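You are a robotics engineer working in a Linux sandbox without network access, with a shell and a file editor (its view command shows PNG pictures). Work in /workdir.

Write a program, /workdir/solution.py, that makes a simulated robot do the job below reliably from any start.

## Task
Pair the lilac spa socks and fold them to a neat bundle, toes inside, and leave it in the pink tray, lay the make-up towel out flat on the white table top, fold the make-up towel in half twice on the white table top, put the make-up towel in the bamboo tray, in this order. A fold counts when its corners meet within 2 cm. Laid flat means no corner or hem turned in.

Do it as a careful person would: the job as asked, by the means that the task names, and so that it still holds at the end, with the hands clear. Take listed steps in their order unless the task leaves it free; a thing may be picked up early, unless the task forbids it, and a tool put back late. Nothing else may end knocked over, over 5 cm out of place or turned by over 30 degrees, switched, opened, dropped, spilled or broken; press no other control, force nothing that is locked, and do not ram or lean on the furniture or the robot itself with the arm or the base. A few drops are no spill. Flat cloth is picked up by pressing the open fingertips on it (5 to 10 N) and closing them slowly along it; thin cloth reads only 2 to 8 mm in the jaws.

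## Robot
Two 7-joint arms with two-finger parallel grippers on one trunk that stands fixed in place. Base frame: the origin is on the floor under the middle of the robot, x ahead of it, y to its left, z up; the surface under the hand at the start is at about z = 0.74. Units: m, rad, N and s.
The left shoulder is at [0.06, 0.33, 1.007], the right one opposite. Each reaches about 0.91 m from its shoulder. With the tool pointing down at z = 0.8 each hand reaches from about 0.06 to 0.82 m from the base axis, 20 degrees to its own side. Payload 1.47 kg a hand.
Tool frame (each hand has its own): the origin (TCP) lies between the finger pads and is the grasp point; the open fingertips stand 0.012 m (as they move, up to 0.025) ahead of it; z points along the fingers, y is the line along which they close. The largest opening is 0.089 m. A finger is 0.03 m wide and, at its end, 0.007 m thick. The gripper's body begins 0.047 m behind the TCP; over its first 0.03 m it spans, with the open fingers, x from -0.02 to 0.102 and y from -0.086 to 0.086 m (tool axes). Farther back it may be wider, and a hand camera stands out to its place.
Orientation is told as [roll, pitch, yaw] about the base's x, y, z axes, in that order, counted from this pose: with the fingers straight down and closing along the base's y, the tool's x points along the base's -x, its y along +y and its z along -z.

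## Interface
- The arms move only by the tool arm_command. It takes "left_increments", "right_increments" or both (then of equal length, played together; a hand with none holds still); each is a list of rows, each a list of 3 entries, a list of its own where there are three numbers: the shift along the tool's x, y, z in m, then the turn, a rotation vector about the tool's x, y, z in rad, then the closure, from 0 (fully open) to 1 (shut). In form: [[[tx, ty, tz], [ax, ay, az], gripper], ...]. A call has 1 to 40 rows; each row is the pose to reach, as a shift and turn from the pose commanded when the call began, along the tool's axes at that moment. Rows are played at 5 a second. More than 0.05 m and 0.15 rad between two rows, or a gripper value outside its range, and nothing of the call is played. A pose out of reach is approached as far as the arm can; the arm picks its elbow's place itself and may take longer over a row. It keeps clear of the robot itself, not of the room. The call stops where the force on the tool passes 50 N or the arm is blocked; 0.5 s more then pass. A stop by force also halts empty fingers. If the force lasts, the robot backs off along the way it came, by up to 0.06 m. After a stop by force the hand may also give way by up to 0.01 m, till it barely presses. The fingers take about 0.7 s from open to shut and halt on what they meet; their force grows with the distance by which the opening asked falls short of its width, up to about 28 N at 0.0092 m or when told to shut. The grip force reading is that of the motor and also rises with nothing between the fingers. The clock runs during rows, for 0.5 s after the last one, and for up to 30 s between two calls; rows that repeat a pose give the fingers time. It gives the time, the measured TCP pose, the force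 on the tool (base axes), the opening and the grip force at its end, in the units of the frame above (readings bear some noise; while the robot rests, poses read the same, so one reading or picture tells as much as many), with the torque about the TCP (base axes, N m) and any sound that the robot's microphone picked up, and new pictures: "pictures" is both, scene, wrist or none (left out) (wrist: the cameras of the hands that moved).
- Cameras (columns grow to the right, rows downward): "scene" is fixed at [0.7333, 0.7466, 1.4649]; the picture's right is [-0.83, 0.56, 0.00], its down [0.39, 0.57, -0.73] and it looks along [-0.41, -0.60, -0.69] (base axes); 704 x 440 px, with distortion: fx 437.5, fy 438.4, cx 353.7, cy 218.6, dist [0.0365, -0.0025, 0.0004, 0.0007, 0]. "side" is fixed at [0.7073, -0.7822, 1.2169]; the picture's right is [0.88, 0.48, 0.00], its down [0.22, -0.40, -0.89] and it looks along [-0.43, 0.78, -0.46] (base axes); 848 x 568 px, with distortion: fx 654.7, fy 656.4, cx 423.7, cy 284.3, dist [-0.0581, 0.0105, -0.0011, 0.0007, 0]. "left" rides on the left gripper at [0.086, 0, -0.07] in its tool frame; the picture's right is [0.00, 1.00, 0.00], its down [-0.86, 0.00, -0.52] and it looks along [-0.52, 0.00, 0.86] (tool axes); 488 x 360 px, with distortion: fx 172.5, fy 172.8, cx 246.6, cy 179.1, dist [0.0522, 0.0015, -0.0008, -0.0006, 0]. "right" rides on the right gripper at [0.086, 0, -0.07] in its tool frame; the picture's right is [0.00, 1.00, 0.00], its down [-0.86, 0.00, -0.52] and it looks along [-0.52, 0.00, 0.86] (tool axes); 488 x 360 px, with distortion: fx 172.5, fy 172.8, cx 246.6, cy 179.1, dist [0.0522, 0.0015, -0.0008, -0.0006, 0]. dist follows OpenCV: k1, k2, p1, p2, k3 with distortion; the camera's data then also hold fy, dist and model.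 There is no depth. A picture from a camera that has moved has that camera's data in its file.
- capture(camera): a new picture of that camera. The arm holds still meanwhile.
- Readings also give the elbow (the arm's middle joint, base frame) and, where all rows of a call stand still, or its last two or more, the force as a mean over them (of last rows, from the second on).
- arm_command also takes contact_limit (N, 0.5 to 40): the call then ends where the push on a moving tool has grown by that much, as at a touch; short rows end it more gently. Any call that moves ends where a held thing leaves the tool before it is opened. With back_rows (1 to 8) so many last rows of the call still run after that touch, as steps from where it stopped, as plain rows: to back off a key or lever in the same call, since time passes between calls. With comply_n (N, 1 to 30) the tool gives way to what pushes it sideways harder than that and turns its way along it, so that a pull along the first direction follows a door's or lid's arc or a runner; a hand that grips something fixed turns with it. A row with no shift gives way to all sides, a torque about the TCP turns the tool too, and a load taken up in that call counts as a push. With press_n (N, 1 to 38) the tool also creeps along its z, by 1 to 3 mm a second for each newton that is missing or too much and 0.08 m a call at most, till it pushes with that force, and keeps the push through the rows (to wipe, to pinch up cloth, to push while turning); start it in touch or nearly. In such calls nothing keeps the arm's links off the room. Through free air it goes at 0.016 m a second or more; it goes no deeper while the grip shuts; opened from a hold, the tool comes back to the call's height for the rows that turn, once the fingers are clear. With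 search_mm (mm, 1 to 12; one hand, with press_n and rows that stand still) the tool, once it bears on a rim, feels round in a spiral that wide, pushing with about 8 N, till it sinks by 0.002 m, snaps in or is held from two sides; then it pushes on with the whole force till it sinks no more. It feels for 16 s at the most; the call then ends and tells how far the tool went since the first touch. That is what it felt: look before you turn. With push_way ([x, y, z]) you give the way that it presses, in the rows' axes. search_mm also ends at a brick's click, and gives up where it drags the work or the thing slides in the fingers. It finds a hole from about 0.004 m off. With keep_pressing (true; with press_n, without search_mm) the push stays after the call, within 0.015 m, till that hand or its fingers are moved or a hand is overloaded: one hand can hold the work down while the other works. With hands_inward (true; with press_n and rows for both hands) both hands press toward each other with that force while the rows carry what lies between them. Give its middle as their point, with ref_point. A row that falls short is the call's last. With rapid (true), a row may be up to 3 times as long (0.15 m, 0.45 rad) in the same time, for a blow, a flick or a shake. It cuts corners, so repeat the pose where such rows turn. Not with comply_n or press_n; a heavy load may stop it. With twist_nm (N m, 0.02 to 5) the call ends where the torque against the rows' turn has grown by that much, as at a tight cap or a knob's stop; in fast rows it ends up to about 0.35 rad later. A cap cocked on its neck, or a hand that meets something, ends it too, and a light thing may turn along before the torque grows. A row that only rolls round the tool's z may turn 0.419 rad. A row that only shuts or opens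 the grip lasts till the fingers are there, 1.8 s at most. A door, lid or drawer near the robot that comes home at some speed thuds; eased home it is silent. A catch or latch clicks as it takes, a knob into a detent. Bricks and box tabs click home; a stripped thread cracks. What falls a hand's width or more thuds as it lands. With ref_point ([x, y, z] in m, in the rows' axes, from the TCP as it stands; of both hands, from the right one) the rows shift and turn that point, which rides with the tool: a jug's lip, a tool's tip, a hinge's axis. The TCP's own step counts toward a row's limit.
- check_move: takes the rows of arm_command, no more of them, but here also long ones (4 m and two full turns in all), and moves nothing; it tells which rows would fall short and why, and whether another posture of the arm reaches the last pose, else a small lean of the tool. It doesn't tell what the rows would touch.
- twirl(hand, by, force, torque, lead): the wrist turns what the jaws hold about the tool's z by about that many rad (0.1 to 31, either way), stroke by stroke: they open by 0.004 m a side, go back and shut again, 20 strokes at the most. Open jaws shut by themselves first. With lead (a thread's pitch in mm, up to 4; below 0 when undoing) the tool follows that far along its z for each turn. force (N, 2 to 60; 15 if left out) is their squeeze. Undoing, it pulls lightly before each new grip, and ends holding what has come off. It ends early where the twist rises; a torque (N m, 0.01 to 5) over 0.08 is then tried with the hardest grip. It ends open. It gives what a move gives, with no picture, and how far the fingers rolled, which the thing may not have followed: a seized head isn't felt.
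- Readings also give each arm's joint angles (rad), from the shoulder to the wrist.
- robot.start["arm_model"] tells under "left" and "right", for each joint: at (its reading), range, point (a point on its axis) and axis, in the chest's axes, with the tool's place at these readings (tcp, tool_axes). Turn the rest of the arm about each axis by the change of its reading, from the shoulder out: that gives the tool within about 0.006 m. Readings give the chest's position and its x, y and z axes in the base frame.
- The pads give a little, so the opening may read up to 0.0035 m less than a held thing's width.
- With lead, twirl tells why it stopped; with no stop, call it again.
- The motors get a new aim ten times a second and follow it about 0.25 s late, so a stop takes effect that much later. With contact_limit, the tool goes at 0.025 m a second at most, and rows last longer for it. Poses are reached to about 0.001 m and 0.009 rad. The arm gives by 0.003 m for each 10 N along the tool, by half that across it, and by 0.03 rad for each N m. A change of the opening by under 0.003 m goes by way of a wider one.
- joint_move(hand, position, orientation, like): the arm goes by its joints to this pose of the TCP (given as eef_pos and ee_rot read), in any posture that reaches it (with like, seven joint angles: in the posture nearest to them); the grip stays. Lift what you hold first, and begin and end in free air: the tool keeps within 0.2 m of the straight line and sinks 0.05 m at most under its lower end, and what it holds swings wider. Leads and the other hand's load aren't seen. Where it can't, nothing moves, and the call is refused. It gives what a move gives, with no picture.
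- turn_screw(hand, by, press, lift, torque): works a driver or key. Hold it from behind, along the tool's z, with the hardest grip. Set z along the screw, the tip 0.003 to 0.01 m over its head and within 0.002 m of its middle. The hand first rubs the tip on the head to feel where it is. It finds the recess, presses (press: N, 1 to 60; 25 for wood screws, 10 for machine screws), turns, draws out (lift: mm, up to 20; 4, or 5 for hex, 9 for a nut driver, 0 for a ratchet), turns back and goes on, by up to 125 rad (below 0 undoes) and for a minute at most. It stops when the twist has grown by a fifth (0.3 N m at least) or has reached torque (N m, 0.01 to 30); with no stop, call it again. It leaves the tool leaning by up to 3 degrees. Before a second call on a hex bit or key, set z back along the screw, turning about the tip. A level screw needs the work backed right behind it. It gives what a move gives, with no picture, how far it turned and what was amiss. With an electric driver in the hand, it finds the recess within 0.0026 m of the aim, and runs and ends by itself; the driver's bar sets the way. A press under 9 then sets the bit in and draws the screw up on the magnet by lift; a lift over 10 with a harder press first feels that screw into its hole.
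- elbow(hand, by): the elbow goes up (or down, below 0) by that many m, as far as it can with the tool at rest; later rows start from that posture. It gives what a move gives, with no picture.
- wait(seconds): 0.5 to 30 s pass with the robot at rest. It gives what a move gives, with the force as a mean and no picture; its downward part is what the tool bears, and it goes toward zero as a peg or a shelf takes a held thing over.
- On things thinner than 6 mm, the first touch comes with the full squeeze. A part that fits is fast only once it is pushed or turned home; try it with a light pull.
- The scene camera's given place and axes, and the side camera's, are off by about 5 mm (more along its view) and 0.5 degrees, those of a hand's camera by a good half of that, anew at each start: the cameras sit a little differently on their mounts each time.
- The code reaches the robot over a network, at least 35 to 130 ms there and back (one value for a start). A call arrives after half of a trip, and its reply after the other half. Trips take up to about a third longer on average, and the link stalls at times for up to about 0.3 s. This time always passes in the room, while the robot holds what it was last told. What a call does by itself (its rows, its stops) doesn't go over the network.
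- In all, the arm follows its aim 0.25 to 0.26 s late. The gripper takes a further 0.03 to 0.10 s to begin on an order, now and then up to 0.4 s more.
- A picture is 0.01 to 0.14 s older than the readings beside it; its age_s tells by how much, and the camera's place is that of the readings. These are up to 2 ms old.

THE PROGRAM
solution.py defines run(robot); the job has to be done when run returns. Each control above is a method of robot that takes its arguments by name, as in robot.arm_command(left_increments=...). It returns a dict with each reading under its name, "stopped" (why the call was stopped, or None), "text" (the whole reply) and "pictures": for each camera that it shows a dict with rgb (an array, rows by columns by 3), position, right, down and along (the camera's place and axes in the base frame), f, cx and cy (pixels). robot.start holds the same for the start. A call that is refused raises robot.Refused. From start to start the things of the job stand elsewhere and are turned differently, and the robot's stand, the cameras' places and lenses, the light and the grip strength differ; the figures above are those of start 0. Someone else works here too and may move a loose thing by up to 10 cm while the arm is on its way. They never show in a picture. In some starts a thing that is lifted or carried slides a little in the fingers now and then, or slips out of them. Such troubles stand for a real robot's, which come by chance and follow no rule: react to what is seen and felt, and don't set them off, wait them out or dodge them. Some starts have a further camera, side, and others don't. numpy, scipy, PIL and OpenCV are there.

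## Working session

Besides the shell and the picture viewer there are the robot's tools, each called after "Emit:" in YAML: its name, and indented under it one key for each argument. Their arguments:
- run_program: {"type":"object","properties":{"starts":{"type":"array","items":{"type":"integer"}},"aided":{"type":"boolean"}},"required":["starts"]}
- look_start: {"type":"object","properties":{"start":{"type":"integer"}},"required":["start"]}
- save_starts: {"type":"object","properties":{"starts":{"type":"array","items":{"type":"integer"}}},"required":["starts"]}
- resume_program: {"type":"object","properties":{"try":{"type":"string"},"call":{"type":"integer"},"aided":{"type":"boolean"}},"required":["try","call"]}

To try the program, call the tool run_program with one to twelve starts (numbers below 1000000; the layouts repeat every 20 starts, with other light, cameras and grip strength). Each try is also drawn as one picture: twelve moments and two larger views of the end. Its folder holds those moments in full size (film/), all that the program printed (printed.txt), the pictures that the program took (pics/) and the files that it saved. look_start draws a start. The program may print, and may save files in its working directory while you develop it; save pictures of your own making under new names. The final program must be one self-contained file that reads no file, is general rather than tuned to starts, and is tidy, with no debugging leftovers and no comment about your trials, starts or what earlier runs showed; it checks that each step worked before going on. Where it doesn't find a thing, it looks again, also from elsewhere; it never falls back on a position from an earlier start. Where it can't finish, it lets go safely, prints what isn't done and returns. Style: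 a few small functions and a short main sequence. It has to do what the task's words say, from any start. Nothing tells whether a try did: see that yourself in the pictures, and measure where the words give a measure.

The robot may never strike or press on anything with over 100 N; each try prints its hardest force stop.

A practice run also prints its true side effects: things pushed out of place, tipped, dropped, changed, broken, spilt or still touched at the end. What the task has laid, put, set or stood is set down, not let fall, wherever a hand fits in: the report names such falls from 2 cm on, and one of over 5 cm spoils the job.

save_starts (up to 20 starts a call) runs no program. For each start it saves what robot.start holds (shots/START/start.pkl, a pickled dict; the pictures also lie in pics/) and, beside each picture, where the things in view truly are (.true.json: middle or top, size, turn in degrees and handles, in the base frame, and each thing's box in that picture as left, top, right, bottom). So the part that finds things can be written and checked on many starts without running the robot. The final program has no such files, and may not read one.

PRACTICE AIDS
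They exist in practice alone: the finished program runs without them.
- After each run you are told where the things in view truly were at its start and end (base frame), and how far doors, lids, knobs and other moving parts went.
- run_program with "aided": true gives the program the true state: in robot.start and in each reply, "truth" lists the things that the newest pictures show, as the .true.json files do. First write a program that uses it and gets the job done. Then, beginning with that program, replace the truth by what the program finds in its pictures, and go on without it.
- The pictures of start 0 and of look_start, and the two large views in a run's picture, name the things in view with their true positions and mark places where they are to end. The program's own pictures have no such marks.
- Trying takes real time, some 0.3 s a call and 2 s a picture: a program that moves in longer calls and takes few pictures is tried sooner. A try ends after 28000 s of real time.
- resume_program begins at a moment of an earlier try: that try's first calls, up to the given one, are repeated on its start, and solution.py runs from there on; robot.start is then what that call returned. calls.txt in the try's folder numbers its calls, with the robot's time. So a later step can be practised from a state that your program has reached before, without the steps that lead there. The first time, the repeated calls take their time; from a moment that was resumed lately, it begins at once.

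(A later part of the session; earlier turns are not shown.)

```bash
cd /workdir && ls && wc -l src/* && cat dev/mk.sh && cat dev/dbg.py && cat src/a_head.py src/b_geo.py
```

```text
__pycache__
dev
old
pics
runs
shots
solution.py
src
start0
   30 src/a_head.py
   54 src/b_geo.py
  238 src/c_see.py
  117 src/d_sock_see.py
  123 src/e_arms.py
  312 src/f_cloth.py
  174 src/g_socks.py
  133 src/h_towel.py
   10 src/i_main.py
 1191 total
cd /workdir; cat src/*.py dev/dbg.py dev/$1.py > solution.py; python -m pyflakes solution.py 2>/dev/null | head; python -c "import ast;ast.parse(open('solution.py').read())"; date


import os, traceback
START = int(os.getcwd().split("start")[-1]) if "_start" in os.getcwd() else 0
_log = open("log.txt", "w")
def dbg(*a, **k):
    print(*a, file=_log, flush=True)

def shots(arms, hands):
    for cam in [*hands, "side" if "side" in arms.robot.start["pictures"] else "scene"]:
        arms.robot.capture(camera=cam)

CAP = 3200
class SystemExit_(BaseException): pass
class Spy:
    def __init__(self, robot):
        self._r = robot; self.start = robot.start; self.Refused = robot.Refused; self.n = 0; self.p = 0; import time; self.t0 = time.time()
    def __getattr__(self, name):
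        f = getattr(self._r, name)
        def call(**kw):
            import time as _t
            t0=_t.time()
            if t0 - self.t0 > CAP: raise SystemExit_()
            r = f(**kw); self.n += 1
            if name == "capture":
                self.p += 1
                dbg(f"  #{self.n} capture {kw['camera']} pic {self.p}", *([(t['name'][:4], t.get('centre'), t.get('corners'), t.get('top_z'), t.get('yaw')) for t in r.get('truth', []) if 'centre' in t and ('sock' in t['name'] or 'towel' in t['name'] or 'tray' in t['name'])]))
            elif name == "check_move":
                dbg(f"  #{self.n} check_move", r["text"][:300].replace("\n"," | "))
            else:
                hs = [h for h in HANDS if h + "_increments" in kw] or HANDS
                o = {k: v for k, v in kw.items() if not k.endswith("_increments")}
                n = len(kw.get(hs[0] + "_increments", []))
                extra=[l for l in r["text"].split("\n") if not l.startswith(("stops so far","left_","right_","time:","chest","left joints","right joints"))]
                dbg(f"  #{self.n} [{r['time']:.1f}|{_t.time()-t0:.0f}] {name[:3]} {n} {o or ''}", *[f"{h[0].upper()} p={r[h+'_eef_pos']} r={r[h+'_ee_rot']} q={np.round(r[h+'_joint angles'],1).tolist()} F={r[h+'_force']} w={r[h+'_width']} g={r[h+'_gripper_force']}" for h in hs], *extra, flush=True)
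            return r
        return call
"""Pairs, folds and stows the spa socks, then spreads, folds and stows the make-up towel."""
import itertools
import math

import cv2
import numpy as np
from scipy import ndimage, optimize, spatial
from scipy.spatial.transform import Rotation

HANDS = ("left", "right")
OTHER = {"left": "right", "right": "left"}
SIGN = {"left": 1, "right": -1}
SHOULDER = {"left": np.array([0.06, 0.33]), "right": np.array([0.06, -0.33])}
SHOULDER_Z = 1.007
DOWN = np.diag([-1.0, 1.0, -1.0])
X, Y = np.eye(2)
TABLE = 0.74
OPEN = 0.089
FINGERTIP = 0.025

TOWEL = np.array([0.45, 0.29])
TRAYS = {"pink": (0.215, 0.195), "wood": (0.305, 0.225)}
TRAY_RIM, TRAY_FLOOR = 0.035, 0.006
ROUNDS = 12


class Mishap(Exception):
    """A step didn't go as planned, so the cloth has to be let go of and looked at afresh."""


# ---------------------------------------------------------------- geometry

def unit(v):
    return np.asarray(v, float) / max(np.linalg.norm(v), 1e-9)


def way(angle):
    return np.array([math.cos(angle), math.sin(angle)])


def heading(v):
    return math.atan2(v[1], v[0])


def across(v):
    """The vector turned a quarter turn to its left."""
    return np.array([-v[1], v[0]])


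def turned(points, angle):
    return np.asarray(points) @ np.array([way(angle), across(way(angle))])


def wrap(angle):
    return (angle + math.pi) % math.tau - math.pi


def gap(a, b):
    return float(np.linalg.norm(np.asarray(a) - b))


def at(point, height):
    """The place that high above a table point."""
    return np.array([point[0], point[1], TABLE + height])


def hand_axes(yaw, lean=(0.0, 0.0)):
    """Tool axes with the fingers down at that yaw, then leant so that they point towards lean (rad)."""
    tip = Rotation.from_rotvec([lean[1], -lean[0], 0.0])
    return (tip * Rotation.from_euler("z", yaw)).as_matrix() @ DOWN


def box(length, width):
    """Corners of a rectangle round the origin, with its length along x."""
    return np.array([(1, 1), (-1, 1), (-1, -1), (1, -1)]) * (length / 2, width / 2)


def rim_points(polygon, step=0.002):
    """Evenly spaced points round a polygon."""
    closed = np.vstack([polygon, polygon[:1]])
    run = np.r_[0, np.cumsum(np.linalg.norm(np.diff(closed, axis=0), axis=1))]
    return np.column_stack([np.interp(np.arange(0, run[-1], step), run, column) for column in closed.T])
```

```bash
cd /workdir && cat src/c_see.py src/d_sock_see.py
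```

```text
# ---------------------------------------------------------------- seeing

CELL = 0.002
ORIGIN = np.array([0.10, -0.80])
GRID = ORIGIN + CELL * np.dstack(np.mgrid[:470, :850])
# Hue (degrees), its tolerance and the least strength, in log(R/G) and log(B/G) against the white table.
COLOURS = {"sock": (66, 24, 0.14), "towel": (173, 15, 0.2), "pink": (6, 22, 0.12), "wood": (-62, 25, 0.18),
           "any": (0, 181, 0.16)}


def project(pic, points):
    """Pixel columns and rows of base-frame points; far outside the picture for what is behind it."""
    v = points - pic["position"]
    depth = np.maximum(v @ pic["along"], 1e-3)
    x, y = v @ pic["right"] / depth, v @ pic["down"] / depth
    k1, k2, p1, p2, k3 = pic.get("dist", np.zeros(5))
    r2 = np.minimum(x * x + y * y, 4.0)
    gain = 1 + r2 * (k1 + r2 * (k2 + r2 * k3))
    u = pic["f"] * (x * gain + 2 * p1 * x * y + p2 * (r2 + 2 * x * x)) + pic["cx"]
    w = pic.get("fy", pic["f"]) * (y * gain + p1 * (r2 + 2 * y * y) + 2 * p2 * x * y) + pic["cy"]
    return np.float32(np.where(r2 < 4.0, u, -99)), np.float32(w)


def gripper_pixels(rgb):
    """What the hand's own body and black fingers hide in its camera's picture."""
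    rgb = cv2.GaussianBlur(rgb, (0, 0), 1.2).astype(int)
    rows = rgb.shape[0]
    black = (rgb.max(2) < 70) & (np.ptp(rgb, axis=2) < 8 + 0.15 * rgb.max(2))
    black[:int(0.52 * rows)] = False
    black[int(0.885 * rows):] = True
    labels, _ = ndimage.label(ndimage.binary_opening(black, iterations=2))
    return ndimage.binary_dilation(labels == labels[-4, rgb.shape[1] // 2], iterations=4)


class View:
    """A hand camera's picture, read off at a two-dimensional array of places."""

    def __init__(self, pic, places):
        rgb = cv2.GaussianBlur(pic["rgb"].astype("f4"), (0, 0), 0.6)
        clear = ~gripper_pixels(pic["rgb"])
        chroma = np.log((rgb[..., [0, 2]] + 4) / (rgb[..., [1]] + 4))
        white = clear & (rgb.min(2) > 60) & (rgb.max(2) < 250) & (np.abs(chroma - [0.06, -0.06]).max(2) < 0.14)
        chroma -= np.median(chroma[white], 0) if white.sum() > 200 else [0.06, -0.06]
        layers = np.dstack([chroma, rgb.mean(2), clear]).astype("f4")
        red, blue, self.light, clear = cv2.split(cv2.remap(layers, *project(pic, places), cv2.INTER_LINEAR))
        self.seen = clear > 0.99
        self.hue, self.strength = np.degrees(np.arctan2(blue, red)), np.hypot(red, blue)

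    def shows(self, colour):
        hue, tolerance, strength = COLOURS[colour]
        return self.seen & (np.abs((self.hue - hue + 180) % 360 - 180) < tolerance) & (self.strength > strength)


class Table:
    """Pictures laid onto level planes over the table, as maps of square cells."""

    def __init__(self, pics, heights=(0.004,)):
        self.views = [View(pic, np.dstack([GRID, np.full(GRID.shape[:2], TABLE + height)]))
                      for pic in pics for height in heights]
        self.seen = np.any([view.seen for view in self.views], 0)

    def mask(self, colour):
        """Where all views that show the place agree on that colour."""
        agreed = np.all([view.shows(colour) | ~view.seen for view in self.views], 0)
        return ndimage.binary_opening(agreed & self.seen, np.ones((2, 2)))

    def cloth(self, colour):
        """The parts of the table that cloth of this colour covers."""
        parts = blobs(self.mask(colour) & (GRID[..., 0] < 0.9), 0.002)
        return ndimage.binary_fill_holes(np.any(parts, 0)) if parts else np.zeros_like(self.seen)

    def taken(self, but):
        """Where the table isn't bare, apart from the cloth that is about to be moved."""
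        dark = np.any([view.seen & (view.light < 0.45 * np.median(view.light[view.seen])) for view in self.views], 0)
        things = (self.mask("any") & (clearance(but) > 0.006)) | (dark & (clearance(but) > 0.03))
        return ndimage.binary_opening(things, iterations=3) | ~self.seen

    def line_contrast(self, points, normals):
        """How strongly a thin shadow, as under the edge of an upper layer, follows these points."""
        contrasts = []
        for view in self.views:
            shade = np.log(view.light + 1)
            ridges = np.maximum(cv2.GaussianBlur(shade, (0, 0), 2.5) - shade, 0)
            seen = sample(clearance(~view.seen), points) > 0.02
            across_line = [sample(ridges, points + offset * normals) for offset in np.arange(-0.012, 0.013, 0.002)]
            contrasts += [np.median(np.max(across_line, 0)[seen])] if seen.sum() > 10 else []
        return np.mean(contrasts) if contrasts else 0.0


def cells(points):
    """Map rows and columns of table points."""
    return (np.asarray(points)[..., :2] - ORIGIN) / CELL


def sample(image, points):
    """Values of a map at table points."""
    return ndimage.map_coordinates(image.astype("f4"), cells(np.atleast_2d(points)).T, order=1, mode="nearest")


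def paint(*polygons):
    """A map that is true inside the polygons."""
    image = np.zeros(GRID.shape[:2], np.uint8)
    for polygon in polygons:
        cv2.fillPoly(image, [np.round(cells(polygon)[:, ::-1] * 16).astype(np.int32)], 1, shift=4)
    return image > 0


def area(mask):
    return mask.sum() * CELL ** 2


def clearance(mask):
    """A map of the distance to the nearest true cell."""
    return cv2.distanceTransform((~mask).astype(np.uint8), cv2.DIST_L2, 5) * CELL


def blobs(mask, least):
    """Connected parts of a map with at least that area, the largest first."""
    count, labels, stats, _ = cv2.connectedComponentsWithStats(mask.astype(np.uint8))
    order = 1 + np.argsort(-stats[1:count, cv2.CC_STAT_AREA])
    return [labels == i for i in order if stats[i, cv2.CC_STAT_AREA] * CELL ** 2 >= least]


def outline(mask):
    """Evenly spaced table points round the largest part of a map."""
    contours, _ = cv2.findContours(mask.astype(np.uint8), cv2.RETR_EXTERNAL, cv2.CHAIN_APPROX_NONE)
    points = ORIGIN + CELL * max(contours, key=cv2.contourArea)[:, 0, ::-1]
    return rim_points(ndimage.gaussian_filter1d(points, 1.0, axis=0, mode="wrap"), CELL)


def covering(values, polygon, coarse):
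    """For every coarse-th cell, the mean of a map under the polygon when its origin is laid there."""
    small = cv2.blur(values.astype("f4"), (coarse, coarse))[::coarse, ::coarse]
    corners = polygon[:, ::-1] / (coarse * CELL)
    half = int(np.abs(corners).max()) + 2
    stamp = np.zeros((2 * half + 1, 2 * half + 1), "f4")
    cv2.fillPoly(stamp, [np.round((corners + half) * 16).astype(np.int32)], 1, shift=4)
    return cv2.filter2D(small, -1, stamp / stamp.sum(), borderType=cv2.BORDER_REPLICATE)


def free_spot(taken, polygon, wanted):
    """How well the polygon can keep clear of things near the wanted place (lower is better), and where."""
    points = GRID[::3, ::3]
    cost = covering(cv2.GaussianBlur(taken.astype("f4"), (0, 0), 8), polygon, 3)
    cost += (((points - wanted) * [1.5, 0.5]) ** 2).sum(2)
    return cost.min(), points[np.unravel_index(cost.argmin(), cost.shape)]


class Corner:
    """A corner of an outline: its point, the way into the cloth, its angle and how much of its point is missing."""

    def __init__(self, rim, index):
        sides = [rim.take(index + way_round * np.arange(6, 22), 0, mode="wrap") for way_round in (1, -1)]
        starts = [side.mean(0) for side in sides]
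        ways = [unit(side[8:].mean(0) - side[:8].mean(0)) for side in sides]
        steps = np.linalg.lstsq(np.column_stack([ways[0], -ways[1]]), starts[1] - starts[0], rcond=None)[0]
        self.point, self.inward = rim[index], unit(ways[0] + ways[1])
        self.angle = math.degrees(math.acos(np.clip(ways[0] @ ways[1], -1, 1)))
        self.missing = np.linalg.norm(rim - starts[0] - steps[0] * ways[0], axis=1).min()
        self.flaw = abs(self.angle - 90) / 15 + self.missing / 0.008


def corners(mask):
    """The corners that stand out of the largest part of a map."""
    rim = outline(mask)
    before, after = np.roll(rim, 15, 0) - rim, np.roll(rim, -15, 0) - rim
    cosine = (before * after).sum(1) / np.linalg.norm(before, axis=1) / np.linalg.norm(after, axis=1)
    peaks = np.nonzero((cosine == ndimage.maximum_filter1d(cosine, 25, mode="wrap")) & (cosine > -0.7))[0]
    found = [Corner(rim, index) for index in peaks]
    return [corner for corner in found if sample(mask, corner.point + 0.012 * corner.inward)[0] > 0.5]


class Patch:
    """The smallest rectangle round the largest part of a map; its long axis points to the given side."""

    def __init__(self, mask, side=Y):
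        self.rim = outline(mask)
        centre, size, degrees = cv2.minAreaRect(self.rim.astype("f4"))
        self.centre, self.length, self.width = np.array(centre), max(size), min(size)
        self.axis = way(math.radians(degrees + 90 * (size[1] > size[0])))
        self.axis *= 1 if self.axis @ side >= 0 else -1
        self.filled = area(mask) / (self.length * self.width)

    def farthest(self, outward):
        """The point of the outline that lies farthest that way."""
        return self.rim[np.argmax(self.rim @ outward)]

    def measures(self, length, width, less, more):
        """Whether the cloth fills a rectangle of that size, give or take so much."""
        excess = np.array([self.length - length, self.width - width])
        return self.filled > 0.86 and np.all(excess > -less) and np.all(excess < more)


def edge_of(mask, middle, outward, width=0.03):
    """Where the cloth ends on a strip that runs outward from a point within it."""
    offsets = GRID[mask] - middle
    along = (offsets @ outward)[np.abs(offsets @ across(outward)) < width / 2]
    if not len(along):
        raise Mishap("the cloth isn't where it was expected")
    return middle + (along.max() + CELL / 2) * outward


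def limb_end(mask, outward):
    """The middle of the end of a strip that points about that way, and the way in which it truly points."""
    points = GRID[mask]
    back = (points @ outward).max() - points @ outward
    near, far = (points[np.abs(back - distance) < 0.012].mean(0) for distance in (0.04, 0.1))
    return edge_of(mask, near, unit(near - far)), unit(near - far)


def find_tray(pic, colour):
    """Middle and long axis of the tray of that colour in a picture, or None."""
    table = Table([pic], (TRAY_RIM - 0.003, 0.012))
    mask = table.mask(colour)
    hidden = np.any([view.shows("sock") | view.shows("towel") | ~view.seen for view in table.views], 0)
    hidden = ndimage.binary_dilation(hidden, iterations=3)
    in_line = (mask & ~hidden).sum(0) * CELL > 0.42
    if in_line.any():
        hidden[:, max(in_line.argmax() - 8, 0):] = True     # the wooden table next door
    evidence = np.where(hidden, 0.0, 2.0 * mask - 1)
    length, width = TRAYS[colour]

    def best_at(angle, coarse):
        inside, around = (covering(evidence, turned(box(length + rim, width + rim), angle), coarse)
                          * (length + rim) * (width + rim) for rim in (0, 0.04))
        score = (2 * inside - around) / (length * width)
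        index = np.unravel_index(score.argmax(), score.shape)
        return score[index], angle, GRID[::coarse, ::coarse][index]

    def best_of(angles, coarse):
        return max((best_at(angle, coarse) for angle in angles), key=lambda fit: fit[0])

    rough = best_of(np.radians(np.arange(0, 180, 6)), 4)[1]
    score, angle, centre = best_of(rough + np.radians(np.arange(-4.5, 5, 1.5)), 2)
    dbg("TRAY", colour, round(float(score), 2), centre.round(3), round(math.degrees(angle)))
    return (centre, way(angle)) if score > 0.5 else None




# A sock lying flat: the origin is at the ankle, the leg runs along x and the foot bends towards +y.
SOCK = np.array([(202, -38), (150, -41), (75, -43), (10, -40), (-10, -35), (-24, -28), (-42, -11), (-62, 14),
                 (-132, 123), (-124, 172), (-107, 183), (-61, 169), (4, 72), (18, 59), (52, 45), (140, 43),
                 (203, 38)]) / 1000
LEG, FOOT, KNEE = 0.203, 0.212, math.radians(123.6)


class Sock:
    """A flat sock: its ankle, the headings of its leg and foot, and the side to which the foot bends."""

    def __init__(self, pose, side):
        self.pose, self.side = np.array(pose, float), side
        self.ankle, self.leg, self.foot = self.pose[:2], way(pose[2]), way(pose[3])
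        self.cuff, self.toe = self.ankle + LEG * self.leg, self.ankle + FOOT * self.foot
        shape = SOCK * [1, side]
        in_foot = np.clip(0.5 + SOCK @ unit(way(KNEE) - way(0)) / 0.08, 0, 1)[:, None]
        self.shape = (self.ankle + (1 - in_foot) * turned(shape, pose[2])
                      + in_foot * turned(shape, pose[3] - side * KNEE))
        self.chord = unit(self.cuff - self.toe)
        self.hollow = side * across(self.chord)
        self.centre = self.ankle + 0.045 * self.hollow

    def flatness(self, mask):
        """The share of its shape that the cloth covers."""
        return mask[paint(self.shape)].mean()

    def end_for_end(self):
        """The sock in the same place with its cuff and toe exchanged."""
        return Sock(self.pose[[0, 1, 3, 2]], -self.side)

    def end(self, name):
        """The tip of the "cuff" or the "toe" and the way in which it points."""
        return (self.cuff, self.leg) if name == "cuff" else (self.toe, self.foot)

    def hollow_edge(self, name, inset):
        """The point of the hollow side that lies so far from an end."""
        tip, outward = self.end(name)
        sideways = across(outward) * np.sign(across(outward) @ self.hollow)
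        return tip - (inset + 0.02 * (name == "toe")) * outward + 0.04 * sideways


def sock_at(centre, chord, side):
    """The sock with that middle and that way from its toe to its cuff."""
    leg = heading(chord) + side * 0.504
    return Sock([*centre - 0.045 * side * across(chord), leg, leg + side * KNEE], side)


def sock_guesses(mask):
    """Poses in which most of a sock's shape lies within the mask."""
    low = np.array([rows.min(), columns.min()])
    coarse = cv2.resize(mask[low[0]:rows.max() + 3, low[1]:columns.max() + 3].astype("f4"), None, fx=1 / 3, fy=1 / 3,
                        interpolation=cv2.INTER_AREA)
    coarse = np.pad(coarse, 4)
    guesses = []
    for side, angle in itertools.product((1, -1), np.radians(np.arange(0, 360, 4))):
        stamp = np.zeros((81, 81), "f4")
        corners = turned(SOCK * [1, side], angle)[:, ::-1] / (3 * CELL) + 40
        cv2.fillPoly(stamp, [np.round(corners * 16).astype(np.int32)], 1, shift=4)
        score = cv2.filter2D(coarse, -1, stamp / stamp.sum(), borderType=cv2.BORDER_CONSTANT)
        for peak in np.argwhere((score == ndimage.maximum_filter(score, 7)) & (score > 0.4)):
            ankle = ORIGIN + CELL * (low + 3 * (peak - 4) + 1)
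            guesses.append((score[tuple(peak)], Sock([*ankle, angle, angle + side * KNEE], side)))
    return [sock for _, sock in sorted(guesses, key=lambda guess: -guess[0])[:200]]


def refined(socks, edge):
    """The socks shifted and bent to follow the points of an outline, and what is left of the misfit."""
    first, scale = np.concatenate([sock.pose for sock in socks]), np.tile([0.01, 0.01, 0.07, 0.07], len(socks))

    def socks_at(step):
        return [Sock(pose, sock.side) for pose, sock in zip((first + scale * (step - 10)).reshape(-1, 4), socks)]

    def misfit(step):
        rims = np.vstack([rim_points(sock.shape, 0.001) for sock in socks_at(step)])
        return spatial.cKDTree(rims).query(edge)[0]

    fit = optimize.least_squares(misfit, np.full(len(first), 10.0), bounds=(4, 16), loss="cauchy", f_scale=0.003,
                                 diff_step=0.01, max_nfev=25)
    return fit.cost, socks_at(fit.x)


def fit_socks(mask, seen, count, like=None):
    """The one or two socks that best explain the mask, and how well they do (0 to 1). Where the outline leaves it
    open which end is the cuff, they point the same way as each other or as the sock given."""
    guesses = sock_guesses(mask)
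    if len(guesses) < count:
        return [], 0.0
    thin = np.s_[::3, ::3]
    shapes = [np.packbits((paint(sock.shape) & seen)[thin]) for sock in guesses]
    target = np.packbits(mask[thin])
    best = min(itertools.combinations(range(len(guesses)), count),
               key=lambda pick: np.bitwise_count((shapes[pick[0]] | shapes[pick[-1]]) ^ target).sum())
    edge = GRID[mask & ~ndimage.binary_erosion(mask | ~seen)]
    readings = itertools.product(*[(guesses[i], guesses[i].end_for_end()) for i in best])
    fits = [refined(socks, edge) for socks in readings]
    dbg("COSTS", [round(1000 * float(fit[0]), 2) for fit in fits])
    socks = min(fits, key=lambda fit: fit[0] - 1e-4 * fit[1][0].chord @ (like or fit[1][-1]).chord)[1]
    union = paint(*(sock.shape for sock in socks)) & seen
    return socks, (union & mask).sum() / (union | mask).sum()


def upper_sock(table, socks):
    """Of two socks that overlap, the one whose edge shows on the other."""
    def edge_contrast(sock, other):
        rim = rim_points(sock.shape)
        normals = np.array([across(unit(step)) for step in np.roll(rim, -2, 0) - np.roll(rim, 2, 0)])
        on_other = sample(clearance(~paint(other.shape)), rim) > 0.008
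        shades = [np.log(sample(view.light, (rim + offset * normals)[on_other]) + 1).reshape(-1)
                  for view in table.views for offset in np.arange(-0.008, 0.009, 0.002)]
        return np.ptp(np.mean(np.reshape(shades, (len(table.views), 9, -1)), 2), axis=1).sum() if on_other.any() else 0

    return max((socks, socks[::-1]), key=lambda order: edge_contrast(*order))[0]
```

```bash
cd /workdir && cat src/e_arms.py src/f_cloth.py
```

```text
# ---------------------------------------------------------------- moving

class Pose:
    """Where a hand is to be: the place of its shut fingertips, its yaw (counted on without wrapping), its lean and
    its opening. None keeps what it has."""

    def __init__(self, place=None, yaw=None, lean=None, opening=None):
        self.parts = place, yaw, lean, opening

    def after(self, before):
        """This pose as one vector, filled in from the one before."""
        kept = before[:3], before[3], before[4:6], before[6]
        return np.hstack([old if new is None else new for old, new in zip(kept, self.parts)])


def in_reach(hand, state):
    """The state with a lean that keeps the wrist bent near the shoulder and the arm long enough far from it."""
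    state = state.copy()
    out, lean = unit(state[:2] - SHOULDER[hand]), state[4:6]
    most = (0.1 + 2.5 * (state[2] - TABLE) + 1.5 * max(gap(state[:2], SHOULDER[hand]) - 0.45, 0)
            + 0.6 * abs(lean @ across(out)))
    lean -= max(lean @ out - most, 0) * out
    while lean @ out < 1.1:
        along = hand_axes(0.0, lean)[:, 2]
        wrist = state[:3] - 0.275 * along - 0.076 * unit([*out, 0] - (out @ along[:2]) * along)
        if gap(wrist, [*SHOULDER[hand], SHOULDER_Z]) < 0.637:
            break
        lean += 0.02 * out
    return state


def overreach(hand, point):
    """By how much a table point is too far away for upright fingers."""
    return max(gap(point, SHOULDER[hand]) - 0.69, 0.0)


def middle_yaw(hand, point):
    """The yaw at which the wrist is in the middle of its range over a point."""
    return heading(point[:2] - SHOULDER[hand]) + SIGN[hand] * math.pi


class Arms:
    """The robot's controls in base-frame terms."""

    def __init__(self, robot):
        self.robot, self.reply, self.doubted = robot, robot.start, False
        self.opening = {hand: self.width(hand) * (self.width(hand) > 0.02) for hand in HANDS}
        self.yaw = {hand: middle_yaw(hand, self.place(hand)) + SIGN[hand] * self.joints(hand)[6] for hand in HANDS}

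    def axes(self, hand):
        return Rotation.from_euler("xyz", self.reply[hand + "_ee_rot"]).as_matrix() @ DOWN

    def place(self, hand):
        return self.reply[hand + "_eef_pos"] + FINGERTIP * self.axes(hand)[:, 2]

    def joints(self, hand):
        return self.reply[hand + "_joint angles"]

    def width(self, hand):
        return self.reply[hand + "_width"]

    def holds(self, hand):
        return self.opening[hand] < 0.002 and self.width(hand) > 0.001

    def state(self, hand):
        axes = self.axes(hand)
        lean = unit(axes[:2, 2]) * math.acos(np.clip(-axes[2, 2], -1, 1))
        level = hand_axes(0.0, -lean) @ DOWN @ axes
        self.yaw[hand] += wrap(heading(-level[:2, 0]) - self.yaw[hand])
        return np.hstack([self.place(hand), self.yaw[hand], lean, self.opening[hand]])

    def row(self, hand, state):
        now, then = self.axes(hand), hand_axes(state[3], state[4:6])
        shift = state[:3] - FINGERTIP * then[:, 2] - self.reply[hand + "_eef_pos"]
        return [(now.T @ shift).tolist(), Rotation.from_matrix(now.T @ then).as_rotvec().tolist(),
                float(np.clip(1 - state[6] / OPEN, 0, 1))]

    def tracks(self, paths, speed):
        """Row by row states along the hands' paths, which are passed in step."""
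        tracks = {hand: [self.state(hand)] for hand in paths}
        for poses in zip(*paths.values()):
            ends = {hand: (tracks[hand][-1], in_reach(hand, pose.after(tracks[hand][-1])))
                    for hand, pose in zip(paths, poses)}
            count = max(max(gap(a[:3], b[:3]) / (speed / 5), (abs(b[3] - a[3]) + gap(a[4:6], b[4:6])) / 0.135, 1)
                        for a, b in ends.values())
            for hand, (a, b) in ends.items():
                tracks[hand] += list(np.linspace(a, b, math.ceil(count) + 1)[1:])
        return {hand: np.array(track[1:]) for hand, track in tracks.items()}

    def move(self, paths, speed=0.21, **options):
        """Follows a list of poses for each hand named, to their end or to the touch that was asked for."""
        tracks = self.tracks(paths, speed)
        while len(next(iter(tracks.values()))):
            count = min(40, *(1 + np.sum(np.cumsum(np.abs(np.diff(track[:, 3:6], axis=0)).sum(1)) < 2.7)
                              for track in tracks.values()))
            holding = [hand for hand, track in tracks.items() if self.holds(hand) and track[:count, 6].max() < 0.002]
            self.reply = self.robot.arm_command(**options, **{
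                hand + "_increments": [self.row(hand, state) for state in track[:count]]
                for hand, track in tracks.items()})
            stop = self.reply["stopped"] or ("out of reach" if "out of reach" in self.reply["text"] else "")
            stop = stop if all(self.holds(hand) for hand in holding) else "the cloth slipped from the fingers"
            if "as was asked" in stop:
                return
            if stop:
                self.opening = {hand: self.width(hand) * (self.width(hand) > 0.02) for hand in HANDS}
                raise Mishap(stop)
            for hand, track in tracks.items():
                self.yaw[hand], self.opening[hand] = track[count - 1, [3, 6]]
            tracks = {hand: track[count:] for hand, track in tracks.items()}

    def unwind(self, hand):
        """Brings an empty arm whose elbow or wrist has swung round back to its usual posture."""
        joints = self.joints(hand)
        if abs(joints[2]) > 0.45 or abs(joints[4]) > 2.4 or joints[5] < 0:
            place = at((0.43, 0.25 * SIGN[hand]), 0.44)
            self.reply = self.robot.joint_move(hand=hand, position=place.tolist(), orientation=[0, 0, math.pi],
                                               like=[0.2, -0.3, 0, 1.8, 0, 1.6, 0.2])
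            self.yaw[hand] = SIGN[hand] * math.pi

    def picture(self, camera):
        return self.robot.capture(camera=camera)["pictures"][camera]


# ---------------------------------------------------------------- handling cloth

def survey(arms, y=-0.03):
    """Looks at the table from above with both hands."""
    paths = {hand: [Pose(at((0.43, y + 0.17 * SIGN[hand]), 0.415), SIGN[hand] * math.pi, 0.3 * X, OPEN)]
             for hand in HANDS}
    arms.move(paths)
    for hand in HANDS:
        arms.unwind(hand)
    arms.move(paths)
    return Table([arms.picture(hand) for hand in HANDS])


def find_cloth(arms, colour):
    """The table and the cloth of that colour on it, looked for from up to three places."""
    for y in (-0.03, 0.22, -0.28):
        table = survey(arms, y)
        mask = table.cloth(colour)
        if mask.any():
            return table, mask
    raise Mishap(f"no {colour} is to be seen")


def parked(hand):
    return Pose(at((0.38, 0.39 * SIGN[hand]), 0.4), SIGN[hand] * math.pi, (0, 0), OPEN)


class Nip:
    """A pinch at the edge of cloth that is at most so thick: one fingertip holds it down at some depth, and the other
    sweeps the edge up to it. The wrist keeps room for the turn that is to follow on the way to the goal, and the
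    camera keeps off the crowded side."""

    def __init__(self, hand, edge, inward, depth=0.034, thick=0.001, turn=0.0, goal=None, crowded=(0, 0)):
        self.hand, self.inward, self.depth, self.thick = hand, inward, depth, thick
        self.point, self.opening, self.rise = edge + depth * inward, depth + 0.012, 0.35 * thick
        middles = middle_yaw(hand, edge), middle_yaw(hand, edge if goal is None else goal) - turn
        yaws = [yaw for yaw in heading(inward) + math.pi * np.arange(-3.5, 4) if way(yaw) @ crowded >= 0]
        self.yaw = min(yaws, key=lambda yaw: max(abs(yaw - middle) for middle in middles))
        needed = in_reach(hand, np.r_[at(self.point, 0), 0, 0, 0, 0])[4:6]
        share = unit(needed) @ across(inward)
        self.tilt = across(inward) * np.linalg.norm(needed) * share / max(share ** 2, 0.25)

    def pose(self, inner, opening):
        """The pose with the inner fingertip at that place and the outer one lower by the cloth's thickness."""
        lean = min(self.rise / (opening + 0.007), 2.2 * self.rise / self.opening, 0.55)
        along = hand_axes(0.0, lean * self.inward + self.tilt)[:, 2]
        closing = np.r_[math.cos(lean) * self.inward, math.sin(lean)]
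        place = inner - opening / 2 * closing + 0.013 * (opening / OPEN) ** 2.5 * along
        return Pose(place, self.yaw, lean * self.inward + self.tilt, opening)

    def above(self, height):
        return self.pose(at(self.point, self.thick + height + 0.015 * np.linalg.norm(self.tilt)), self.opening)

    def closing(self, pressed):
        """The poses that shut the fingers, from the place at which they press on the cloth and feel its thickness."""
        inner = at(self.point, 0) + pressed - self.pose(at(self.point, 0), self.opening).parts[0]
        felt = inner[2] - TABLE - 0.015 * np.linalg.norm(self.tilt)
        dbg("THICK", round(felt, 4), self.thick, self.tilt.round(2))
        self.rise = np.clip(felt - 0.0005, self.rise, self.thick)
        return [self.pose(inner, opening) for opening in [*np.linspace(self.opening, 0, 8), 0]]


def press(arms, hands, force=6):
    """Sinks the open fingertips until they bear on what lies under them."""
    for _ in range(6):
        arms.move({hand: [Pose()] * 4 for hand in hands}, press_n=force)
        if all(arms.reply[hand + "_force"][2] > 0.6 * force for hand in hands):
            return
    raise Mishap("the fingers found nothing to press on")


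def lift_check(arms, hands):
    arms.move({hand: [Pose(arms.place(hand) + [0, 0, 0.012]), Pose()] for hand in hands})
    if not all(arms.holds(hand) for hand in hands):
        raise Mishap("the fingers caught no cloth")


def check_unmoved(arms, nips, colour, mask):
    """Compares what the hovering hands see round their pinches with the map that these were planned on. A fresh map
    that shows the same as the one that was doubted last is trusted."""
    if (arms.doubted ^ mask).sum() < 0.06 * mask.sum():
        return
    for nip in nips:
        close = Table([arms.picture(nip.hand)], (0.003 + nip.thick / 2,))
        distance = np.linalg.norm(GRID - nip.point, axis=2)
        differs = (close.mask(colour) ^ mask) & close.seen & (distance < 0.13)
        dbg("UNMOVED", nip.hand, round(float((clearance(~differs) - 0.02 * distance - 0.3 * nip.thick).max()), 4))
        if (clearance(~differs) > 0.005 + 0.02 * distance + 0.3 * nip.thick).sum() > 10:
            arms.doubted = mask
            raise Mishap(f"the {colour} has been moved")


def take(arms, nips, colour, mask):
    """Pinches up the cloth with one hand or both; a hand that is idle gets out of the way."""
    hands = [nip.hand for nip in nips]
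    arms.move({**{hand: [parked(hand)] for hand in HANDS if not arms.holds(hand)},
               **{nip.hand: [nip.above(0.11)] for nip in nips}})
    check_unmoved(arms, nips, colour, mask)
    arms.move({nip.hand: [nip.above(0.007), Pose()] for nip in nips}, 0.15)
    press(arms, hands)
    arms.move({nip.hand: nip.closing(arms.place(nip.hand)) for nip in nips}, press_n=6)
    lift_check(arms, hands)
    shots(arms, hands)


def let_go(arms, away):
    """Opens the hands named and draws each off along its vector, which strokes the edge flat, and then upward."""
    arms.move({hand: [Pose(opening=max(arms.opening[hand], arms.width(hand) + 0.026)), Pose(),
                      Pose(arms.place(hand) + [*shift, 0.01]), Pose(arms.place(hand) + [*shift, 0.12])]
               for hand, shift in away.items()}, 0.13)


def put_down(arms):
    """After a mishap: draws the empty hands back, then sets down on the table whatever is still held."""
    for hand in sorted(HANDS, key=arms.holds):
        place = arms.place(hand)
        try:
            if arms.holds(hand) and place[2] > TABLE + 0.05:
                spot = np.clip(place[:2], (0.42, -0.15), (0.6, 0.08))
                arms.move({hand: [Pose([*spot, place[2]])]})
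                arms.move({hand: [Pose(at(spot, 0.07), middle_yaw(hand, spot), (0, 0))]})
                arms.move({hand: [Pose(at(spot, 0.015))]}, contact_limit=3)
            let_go(arms, {hand: 0.02 * SIGN[hand] * Y})
            arms.unwind(hand)
            arms.move({hand: [parked(hand)]})
        except (Mishap, arms.robot.Refused):
            continue


def fold(arms, nips, creases, goals, colour, mask, under):
    """Turns pinched edges over their crease points and lays them at their goals, on cloth that thick."""
    take(arms, nips, colour, mask)
    paths, ways = {}, {}
    for nip, crease, goal in zip(nips, creases, goals):
        reach, onward = gap(nip.point, crease), unit(goal - crease)
        end, yaw = goal - nip.depth * onward, nip.yaw + wrap(heading(onward) - heading(nip.inward))
        ways[nip.hand] = (nip.depth + 0.005) * onward
        paths[nip.hand] = [Pose(at(nip.point + 0.24 * reach * nip.inward, 0.54 * reach)),
                           Pose(at(crease, 0.95 * reach + under / 2), (nip.yaw + yaw) / 2, (0, 0)),
                           Pose(at(end - 0.4 * reach * onward, under + 0.6 * reach), yaw, -0.3 * onward),
                           Pose(at(end - 0.06 * reach * onward, under + 0.2 * reach), yaw, -0.45 * onward),
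                           Pose(at(end, under + 0.008))]
    arms.move({hand: path[:3] for hand, path in paths.items()}, 0.12)
    shots(arms, paths)
    arms.move({hand: path[3:] for hand, path in paths.items()}, 0.1)
    shots(arms, paths)
    let_go(arms, ways)


def drape(arms, ends, trailing, hang, under=0.0):
    """Lays cloth that hangs so far from the hands, by drawing it to their end points while it trails behind."""
    arms.move({hand: [Pose(at(end + (hang + 0.08) * trailing, hang + 0.06), None, 0.3 * trailing), Pose(), Pose()]
               for hand, end in ends.items()}, 0.17)
    arms.move({hand: [Pose(at(end + (hang - 0.03) * trailing, hang - 0.03)),
                      Pose(at(end + 0.03 * trailing, under + 0.025), None, 0.2 * trailing),
                      Pose(at(end, under + 0.01))] for hand, end in ends.items()}, 0.14)
    shots(arms, [])


def stretch(arms, y, most):
    """Draws the hands apart until the cloth between them is taut; gives their places for a little slack."""
    arms.move({hand: [Pose([*arms.place(hand)[:1], y + SIGN[hand] * most / 2, arms.place(hand)[2]])]
               for hand in HANDS}, 0.03, contact_limit=1.8)
    half = gap(arms.place("left"), arms.place("right")) / 2 - 0.006
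    dbg("SPAN", 2 * half + 0.012)
    return {hand: SIGN[hand] * half * Y for hand in HANDS}


def locate_tray(arms, colour):
    """Middle and long axis of a tray, looked for with the left hand from up to three places."""
    for spot in ((0.48, 0.36), (0.52, 0.5), (0.45, 0.2)):
        arms.move({"left": [Pose(at(spot, 0.4), math.pi / 2, (0.15, 0), OPEN)], "right": [parked("right")]})
        tray = find_tray(arms.picture("left"), colour)
        if tray:
            return tray
    raise Mishap(f"the {colour} tray isn't to be seen")


def follow_tray(arms, colour, centre, axis):
    """The tray as the left hand sees it on arriving, in case that it has been moved meanwhile."""
    seen = find_tray(arms.picture("left"), colour)
    return seen if seen and 0.015 < gap(seen[0], centre) < 0.14 else (centre, axis)


def half_turn(old, new):
    """The least turn that brings one axis into line with another."""
    return wrap(2 * (heading(new) - heading(old))) / 2


def stow(arms, colour, tray, mask, inward, thick, depth=0.068):
    """Grips all layers of folded cloth from one side and sets it down in a tray. Gives its outline there, or None
    if it doesn't lie inside."""
    pack, (centre, axis) = Patch(mask), locate_tray(arms, tray)
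    turn = half_turn(pack.axis, axis)
    nip = Nip("left", edge_of(mask, pack.centre, -inward, 0.06), inward, depth, thick, turn, centre)
    hang = gap(nip.point, edge_of(mask, pack.centre, inward, 0.06))
    take(arms, [nip], colour, mask)
    height = 0.06 + 1.3 * hang
    arms.move({"left": [Pose(at(nip.point + 0.3 * hang * inward, height), None, 0.3 * inward),
                        Pose(at(centre, height), nip.yaw + turn, (0, 0))]}, 0.13)
    centre, axis = follow_tray(arms, tray, centre, axis)
    shots(arms, [])
    turn += half_turn(turned(pack.axis, turn), axis)
    end, inward = centre + turned(nip.point - pack.centre, turn), turned(inward, turn)
    arms.move({"left": [Pose(at(end + (hang - 0.02) * inward, height), nip.yaw + turn, 0.3 * inward),
                        Pose(at(end + (hang - 0.02) * inward, hang + 0.02)),
                        Pose(at(end, TRAY_FLOOR + 0.01 + thick / 2), None, 0.25 * inward)]}, 0.08)
    shots(arms, ["left"])
    arms.move({"left": [Pose(at(end - 0.015 * inward, TRAY_FLOOR + 0.012 + thick / 2), opening=0.04)]})
    let_go(arms, {"left": 0 * inward})
    out = unit(centre - SHOULDER["left"])
    arms.move({"left": [Pose(at(centre - 0.08 * out, 0.3), middle_yaw("left", centre), 0.45 * out, OPEN)]})
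    mask = Table([arms.picture("left")], (TRAY_FLOOR + 0.01,)).cloth(colour)
    beside = mask & ~paint(centre + turned(box(*TRAYS[tray]), heading(axis)))
    dbg("TRAY", tray, "end", centre.round(3), round(area(beside), 4), mask.any() and [round(v, 3) for v in (Patch(mask).length, Patch(mask).width, Patch(mask).filled, pack.length, pack.width, pack.filled)])
    return Patch(mask) if mask.any() and area(beside) < 0.0005 else None


# ---------------------------------------------------------------- finding the ends of crumpled cloth in the air

HANG = np.array([0.46, -0.03])
HANG_HEIGHT = 0.71


def hanging(hand):
    return Pose(at(HANG, HANG_HEIGHT), middle_yaw(hand, HANG), 1.3 * unit(HANG - SHOULDER[hand]))


def passing(hand, length):
    """A pose halfway up, near enough to the other hand's for cloth of that length."""
    return Pose(at(HANG + min(0.13, 0.4 * length) * SIGN[hand] * Y, 0.41), SIGN[hand] * 3.2,
                0.9 * unit(HANG - SHOULDER[hand]))


def watching(hand, x=0.0, height=0.41):
    """A pose beside the hanging cloth, with the camera below the fingers and looking level."""
    return Pose(at(HANG + (x, 0.2 * SIGN[hand]), height), SIGN[hand] * 1.5 * math.pi, -1.1 * SIGN[hand] * Y, OPEN)


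def lowest_tip(pics, colour, depth):
    """The lowest place of the hanging cloth: the bottom of the space that has its colour in all pictures."""
    space = at(HANG, 0) + np.moveaxis(np.mgrid[-0.17:0.15:0.004, -depth:depth:0.004, 0.06:0.68:0.004], 0, -1)
    hull = np.all([View(pic, space.reshape(-1, *space.shape[2:])).shows(colour) for pic in pics], 0)
    labels, count = ndimage.label(hull.reshape(space.shape[:3]))
    points = space[labels == 1 + np.bincount(labels.ravel())[1:].argmax()] if count else space[:0, 0, 0]
    if len(points) < 60:
        raise Mishap(f"no {colour} hangs from the hand")
    bottom = points[:, 2].min()
    return np.r_[points[points[:, 2] < bottom + 0.02, :2].mean(0), bottom]


def catch_tip(arms, hand, colour):
    """Grips the lowest tip of what hangs from the other hand; gives the length that hangs."""
    forward = np.array([0, -SIGN[hand], 0])
    for _ in range(3):
        arms.move({hand: [watching(hand)]})
        height = lowest_tip([arms.picture(hand)], colour, 0.004)[2] - TABLE
        pics = []
        for x in (-0.13, 0.09):
            arms.move({hand: [watching(hand, x, height + 0.05), Pose(), Pose()]})
            pics.append(arms.picture(hand))
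        tip = lowest_tip(pics, colour, 0.15)
        dbg("TIP", tip.round(3), round(TABLE + HANG_HEIGHT - tip[2], 3))
        aim = tip + [0, 0, 0.009] + 0.028 * forward
        arms.move({hand: [Pose(aim - 0.1 * forward, None, 1.25 * forward[:2])]})
        arms.move({hand: [Pose(aim), Pose(), Pose(opening=0)]}, 0.12)
        if arms.holds(hand):
            return TABLE + HANG_HEIGHT - tip[2]
        arms.move({hand: [Pose(opening=OPEN), Pose(aim - 0.12 * forward)]})
    raise Mishap(f"the hanging {colour} wasn't caught")


def pick_up_heap(arms, mask, taken, in_middle):
    """Hangs crumpled cloth from one hand, gripped near its rim or in its middle; gives that hand."""
    clear = clearance(taken)
    tips = [tip for tip in corners(mask) if sample(clear, tip.point)[0] > 0.05 and tip.point[0] > 0.29]
    if in_middle or not tips:
        depth = clearance(~mask) * (GRID[..., 0] > 0.27)
        spot, inward = GRID[np.unravel_index(depth.argmax(), depth.shape)], across(Patch(mask).axis)
    else:
        tip = min(tips, key=lambda tip: tip.angle)
        spot, inward = tip.point + 0.03 * tip.inward, tip.inward
    hand = "left" if spot[1] > 0 else "right"
    yaw = Nip(hand, spot, inward).yaw
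    arms.move({hand: [Pose(at(spot, 0.2), yaw, (0, 0), 0.06), Pose(at(spot, 0.06))],
               OTHER[hand]: [parked(OTHER[hand]), Pose()]})
    arms.move({hand: [Pose(at(spot, 0.008))]}, contact_limit=5)
    press(arms, [hand])
    arms.move({hand: [Pose(opening=opening) for opening in (0.045, 0.03, 0.015, 0)]}, press_n=6)
    lift_check(arms, [hand])
    arms.move({hand: [Pose(at(spot + 0.2 * (HANG - spot), 0.3)), hanging(hand)],
               OTHER[hand]: [Pose(), watching(OTHER[hand])]})
    return hand


def hold_by_ends(arms, upper, colour, full_length, y):
    """Passes hanging cloth from hand to hand by its lowest tip until the hands hold its two farthest ends."""
    length = catch_tip(arms, OTHER[upper], colour)
    for _ in range(3):
        arms.move({hand: [passing(hand, length)] for hand in HANDS})
        arms.move({upper: [Pose(opening=OPEN), Pose(at(HANG + 0.23 * SIGN[upper] * Y, 0.41))]})
        arms.move({OTHER[upper]: [hanging(OTHER[upper])], upper: [watching(upper)]})
        length, upper = catch_tip(arms, upper, colour), OTHER[upper]
        if length > full_length - 0.035:
            break
    lower = OTHER[upper]
    arms.move({upper: [passing(upper, length)], lower: [Pose(at(HANG + 0.14 * SIGN[lower] * Y, 0.33))]})
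    arms.move({hand: [Pose(at((0.5, y + SIGN[hand] * (length / 2 - 0.035)), 0.38), SIGN[hand] * 1.5 * math.pi,
                           -0.3 * SIGN[hand] * Y)] for hand in HANDS})
    return stretch(arms, y, length + 0.06)
```

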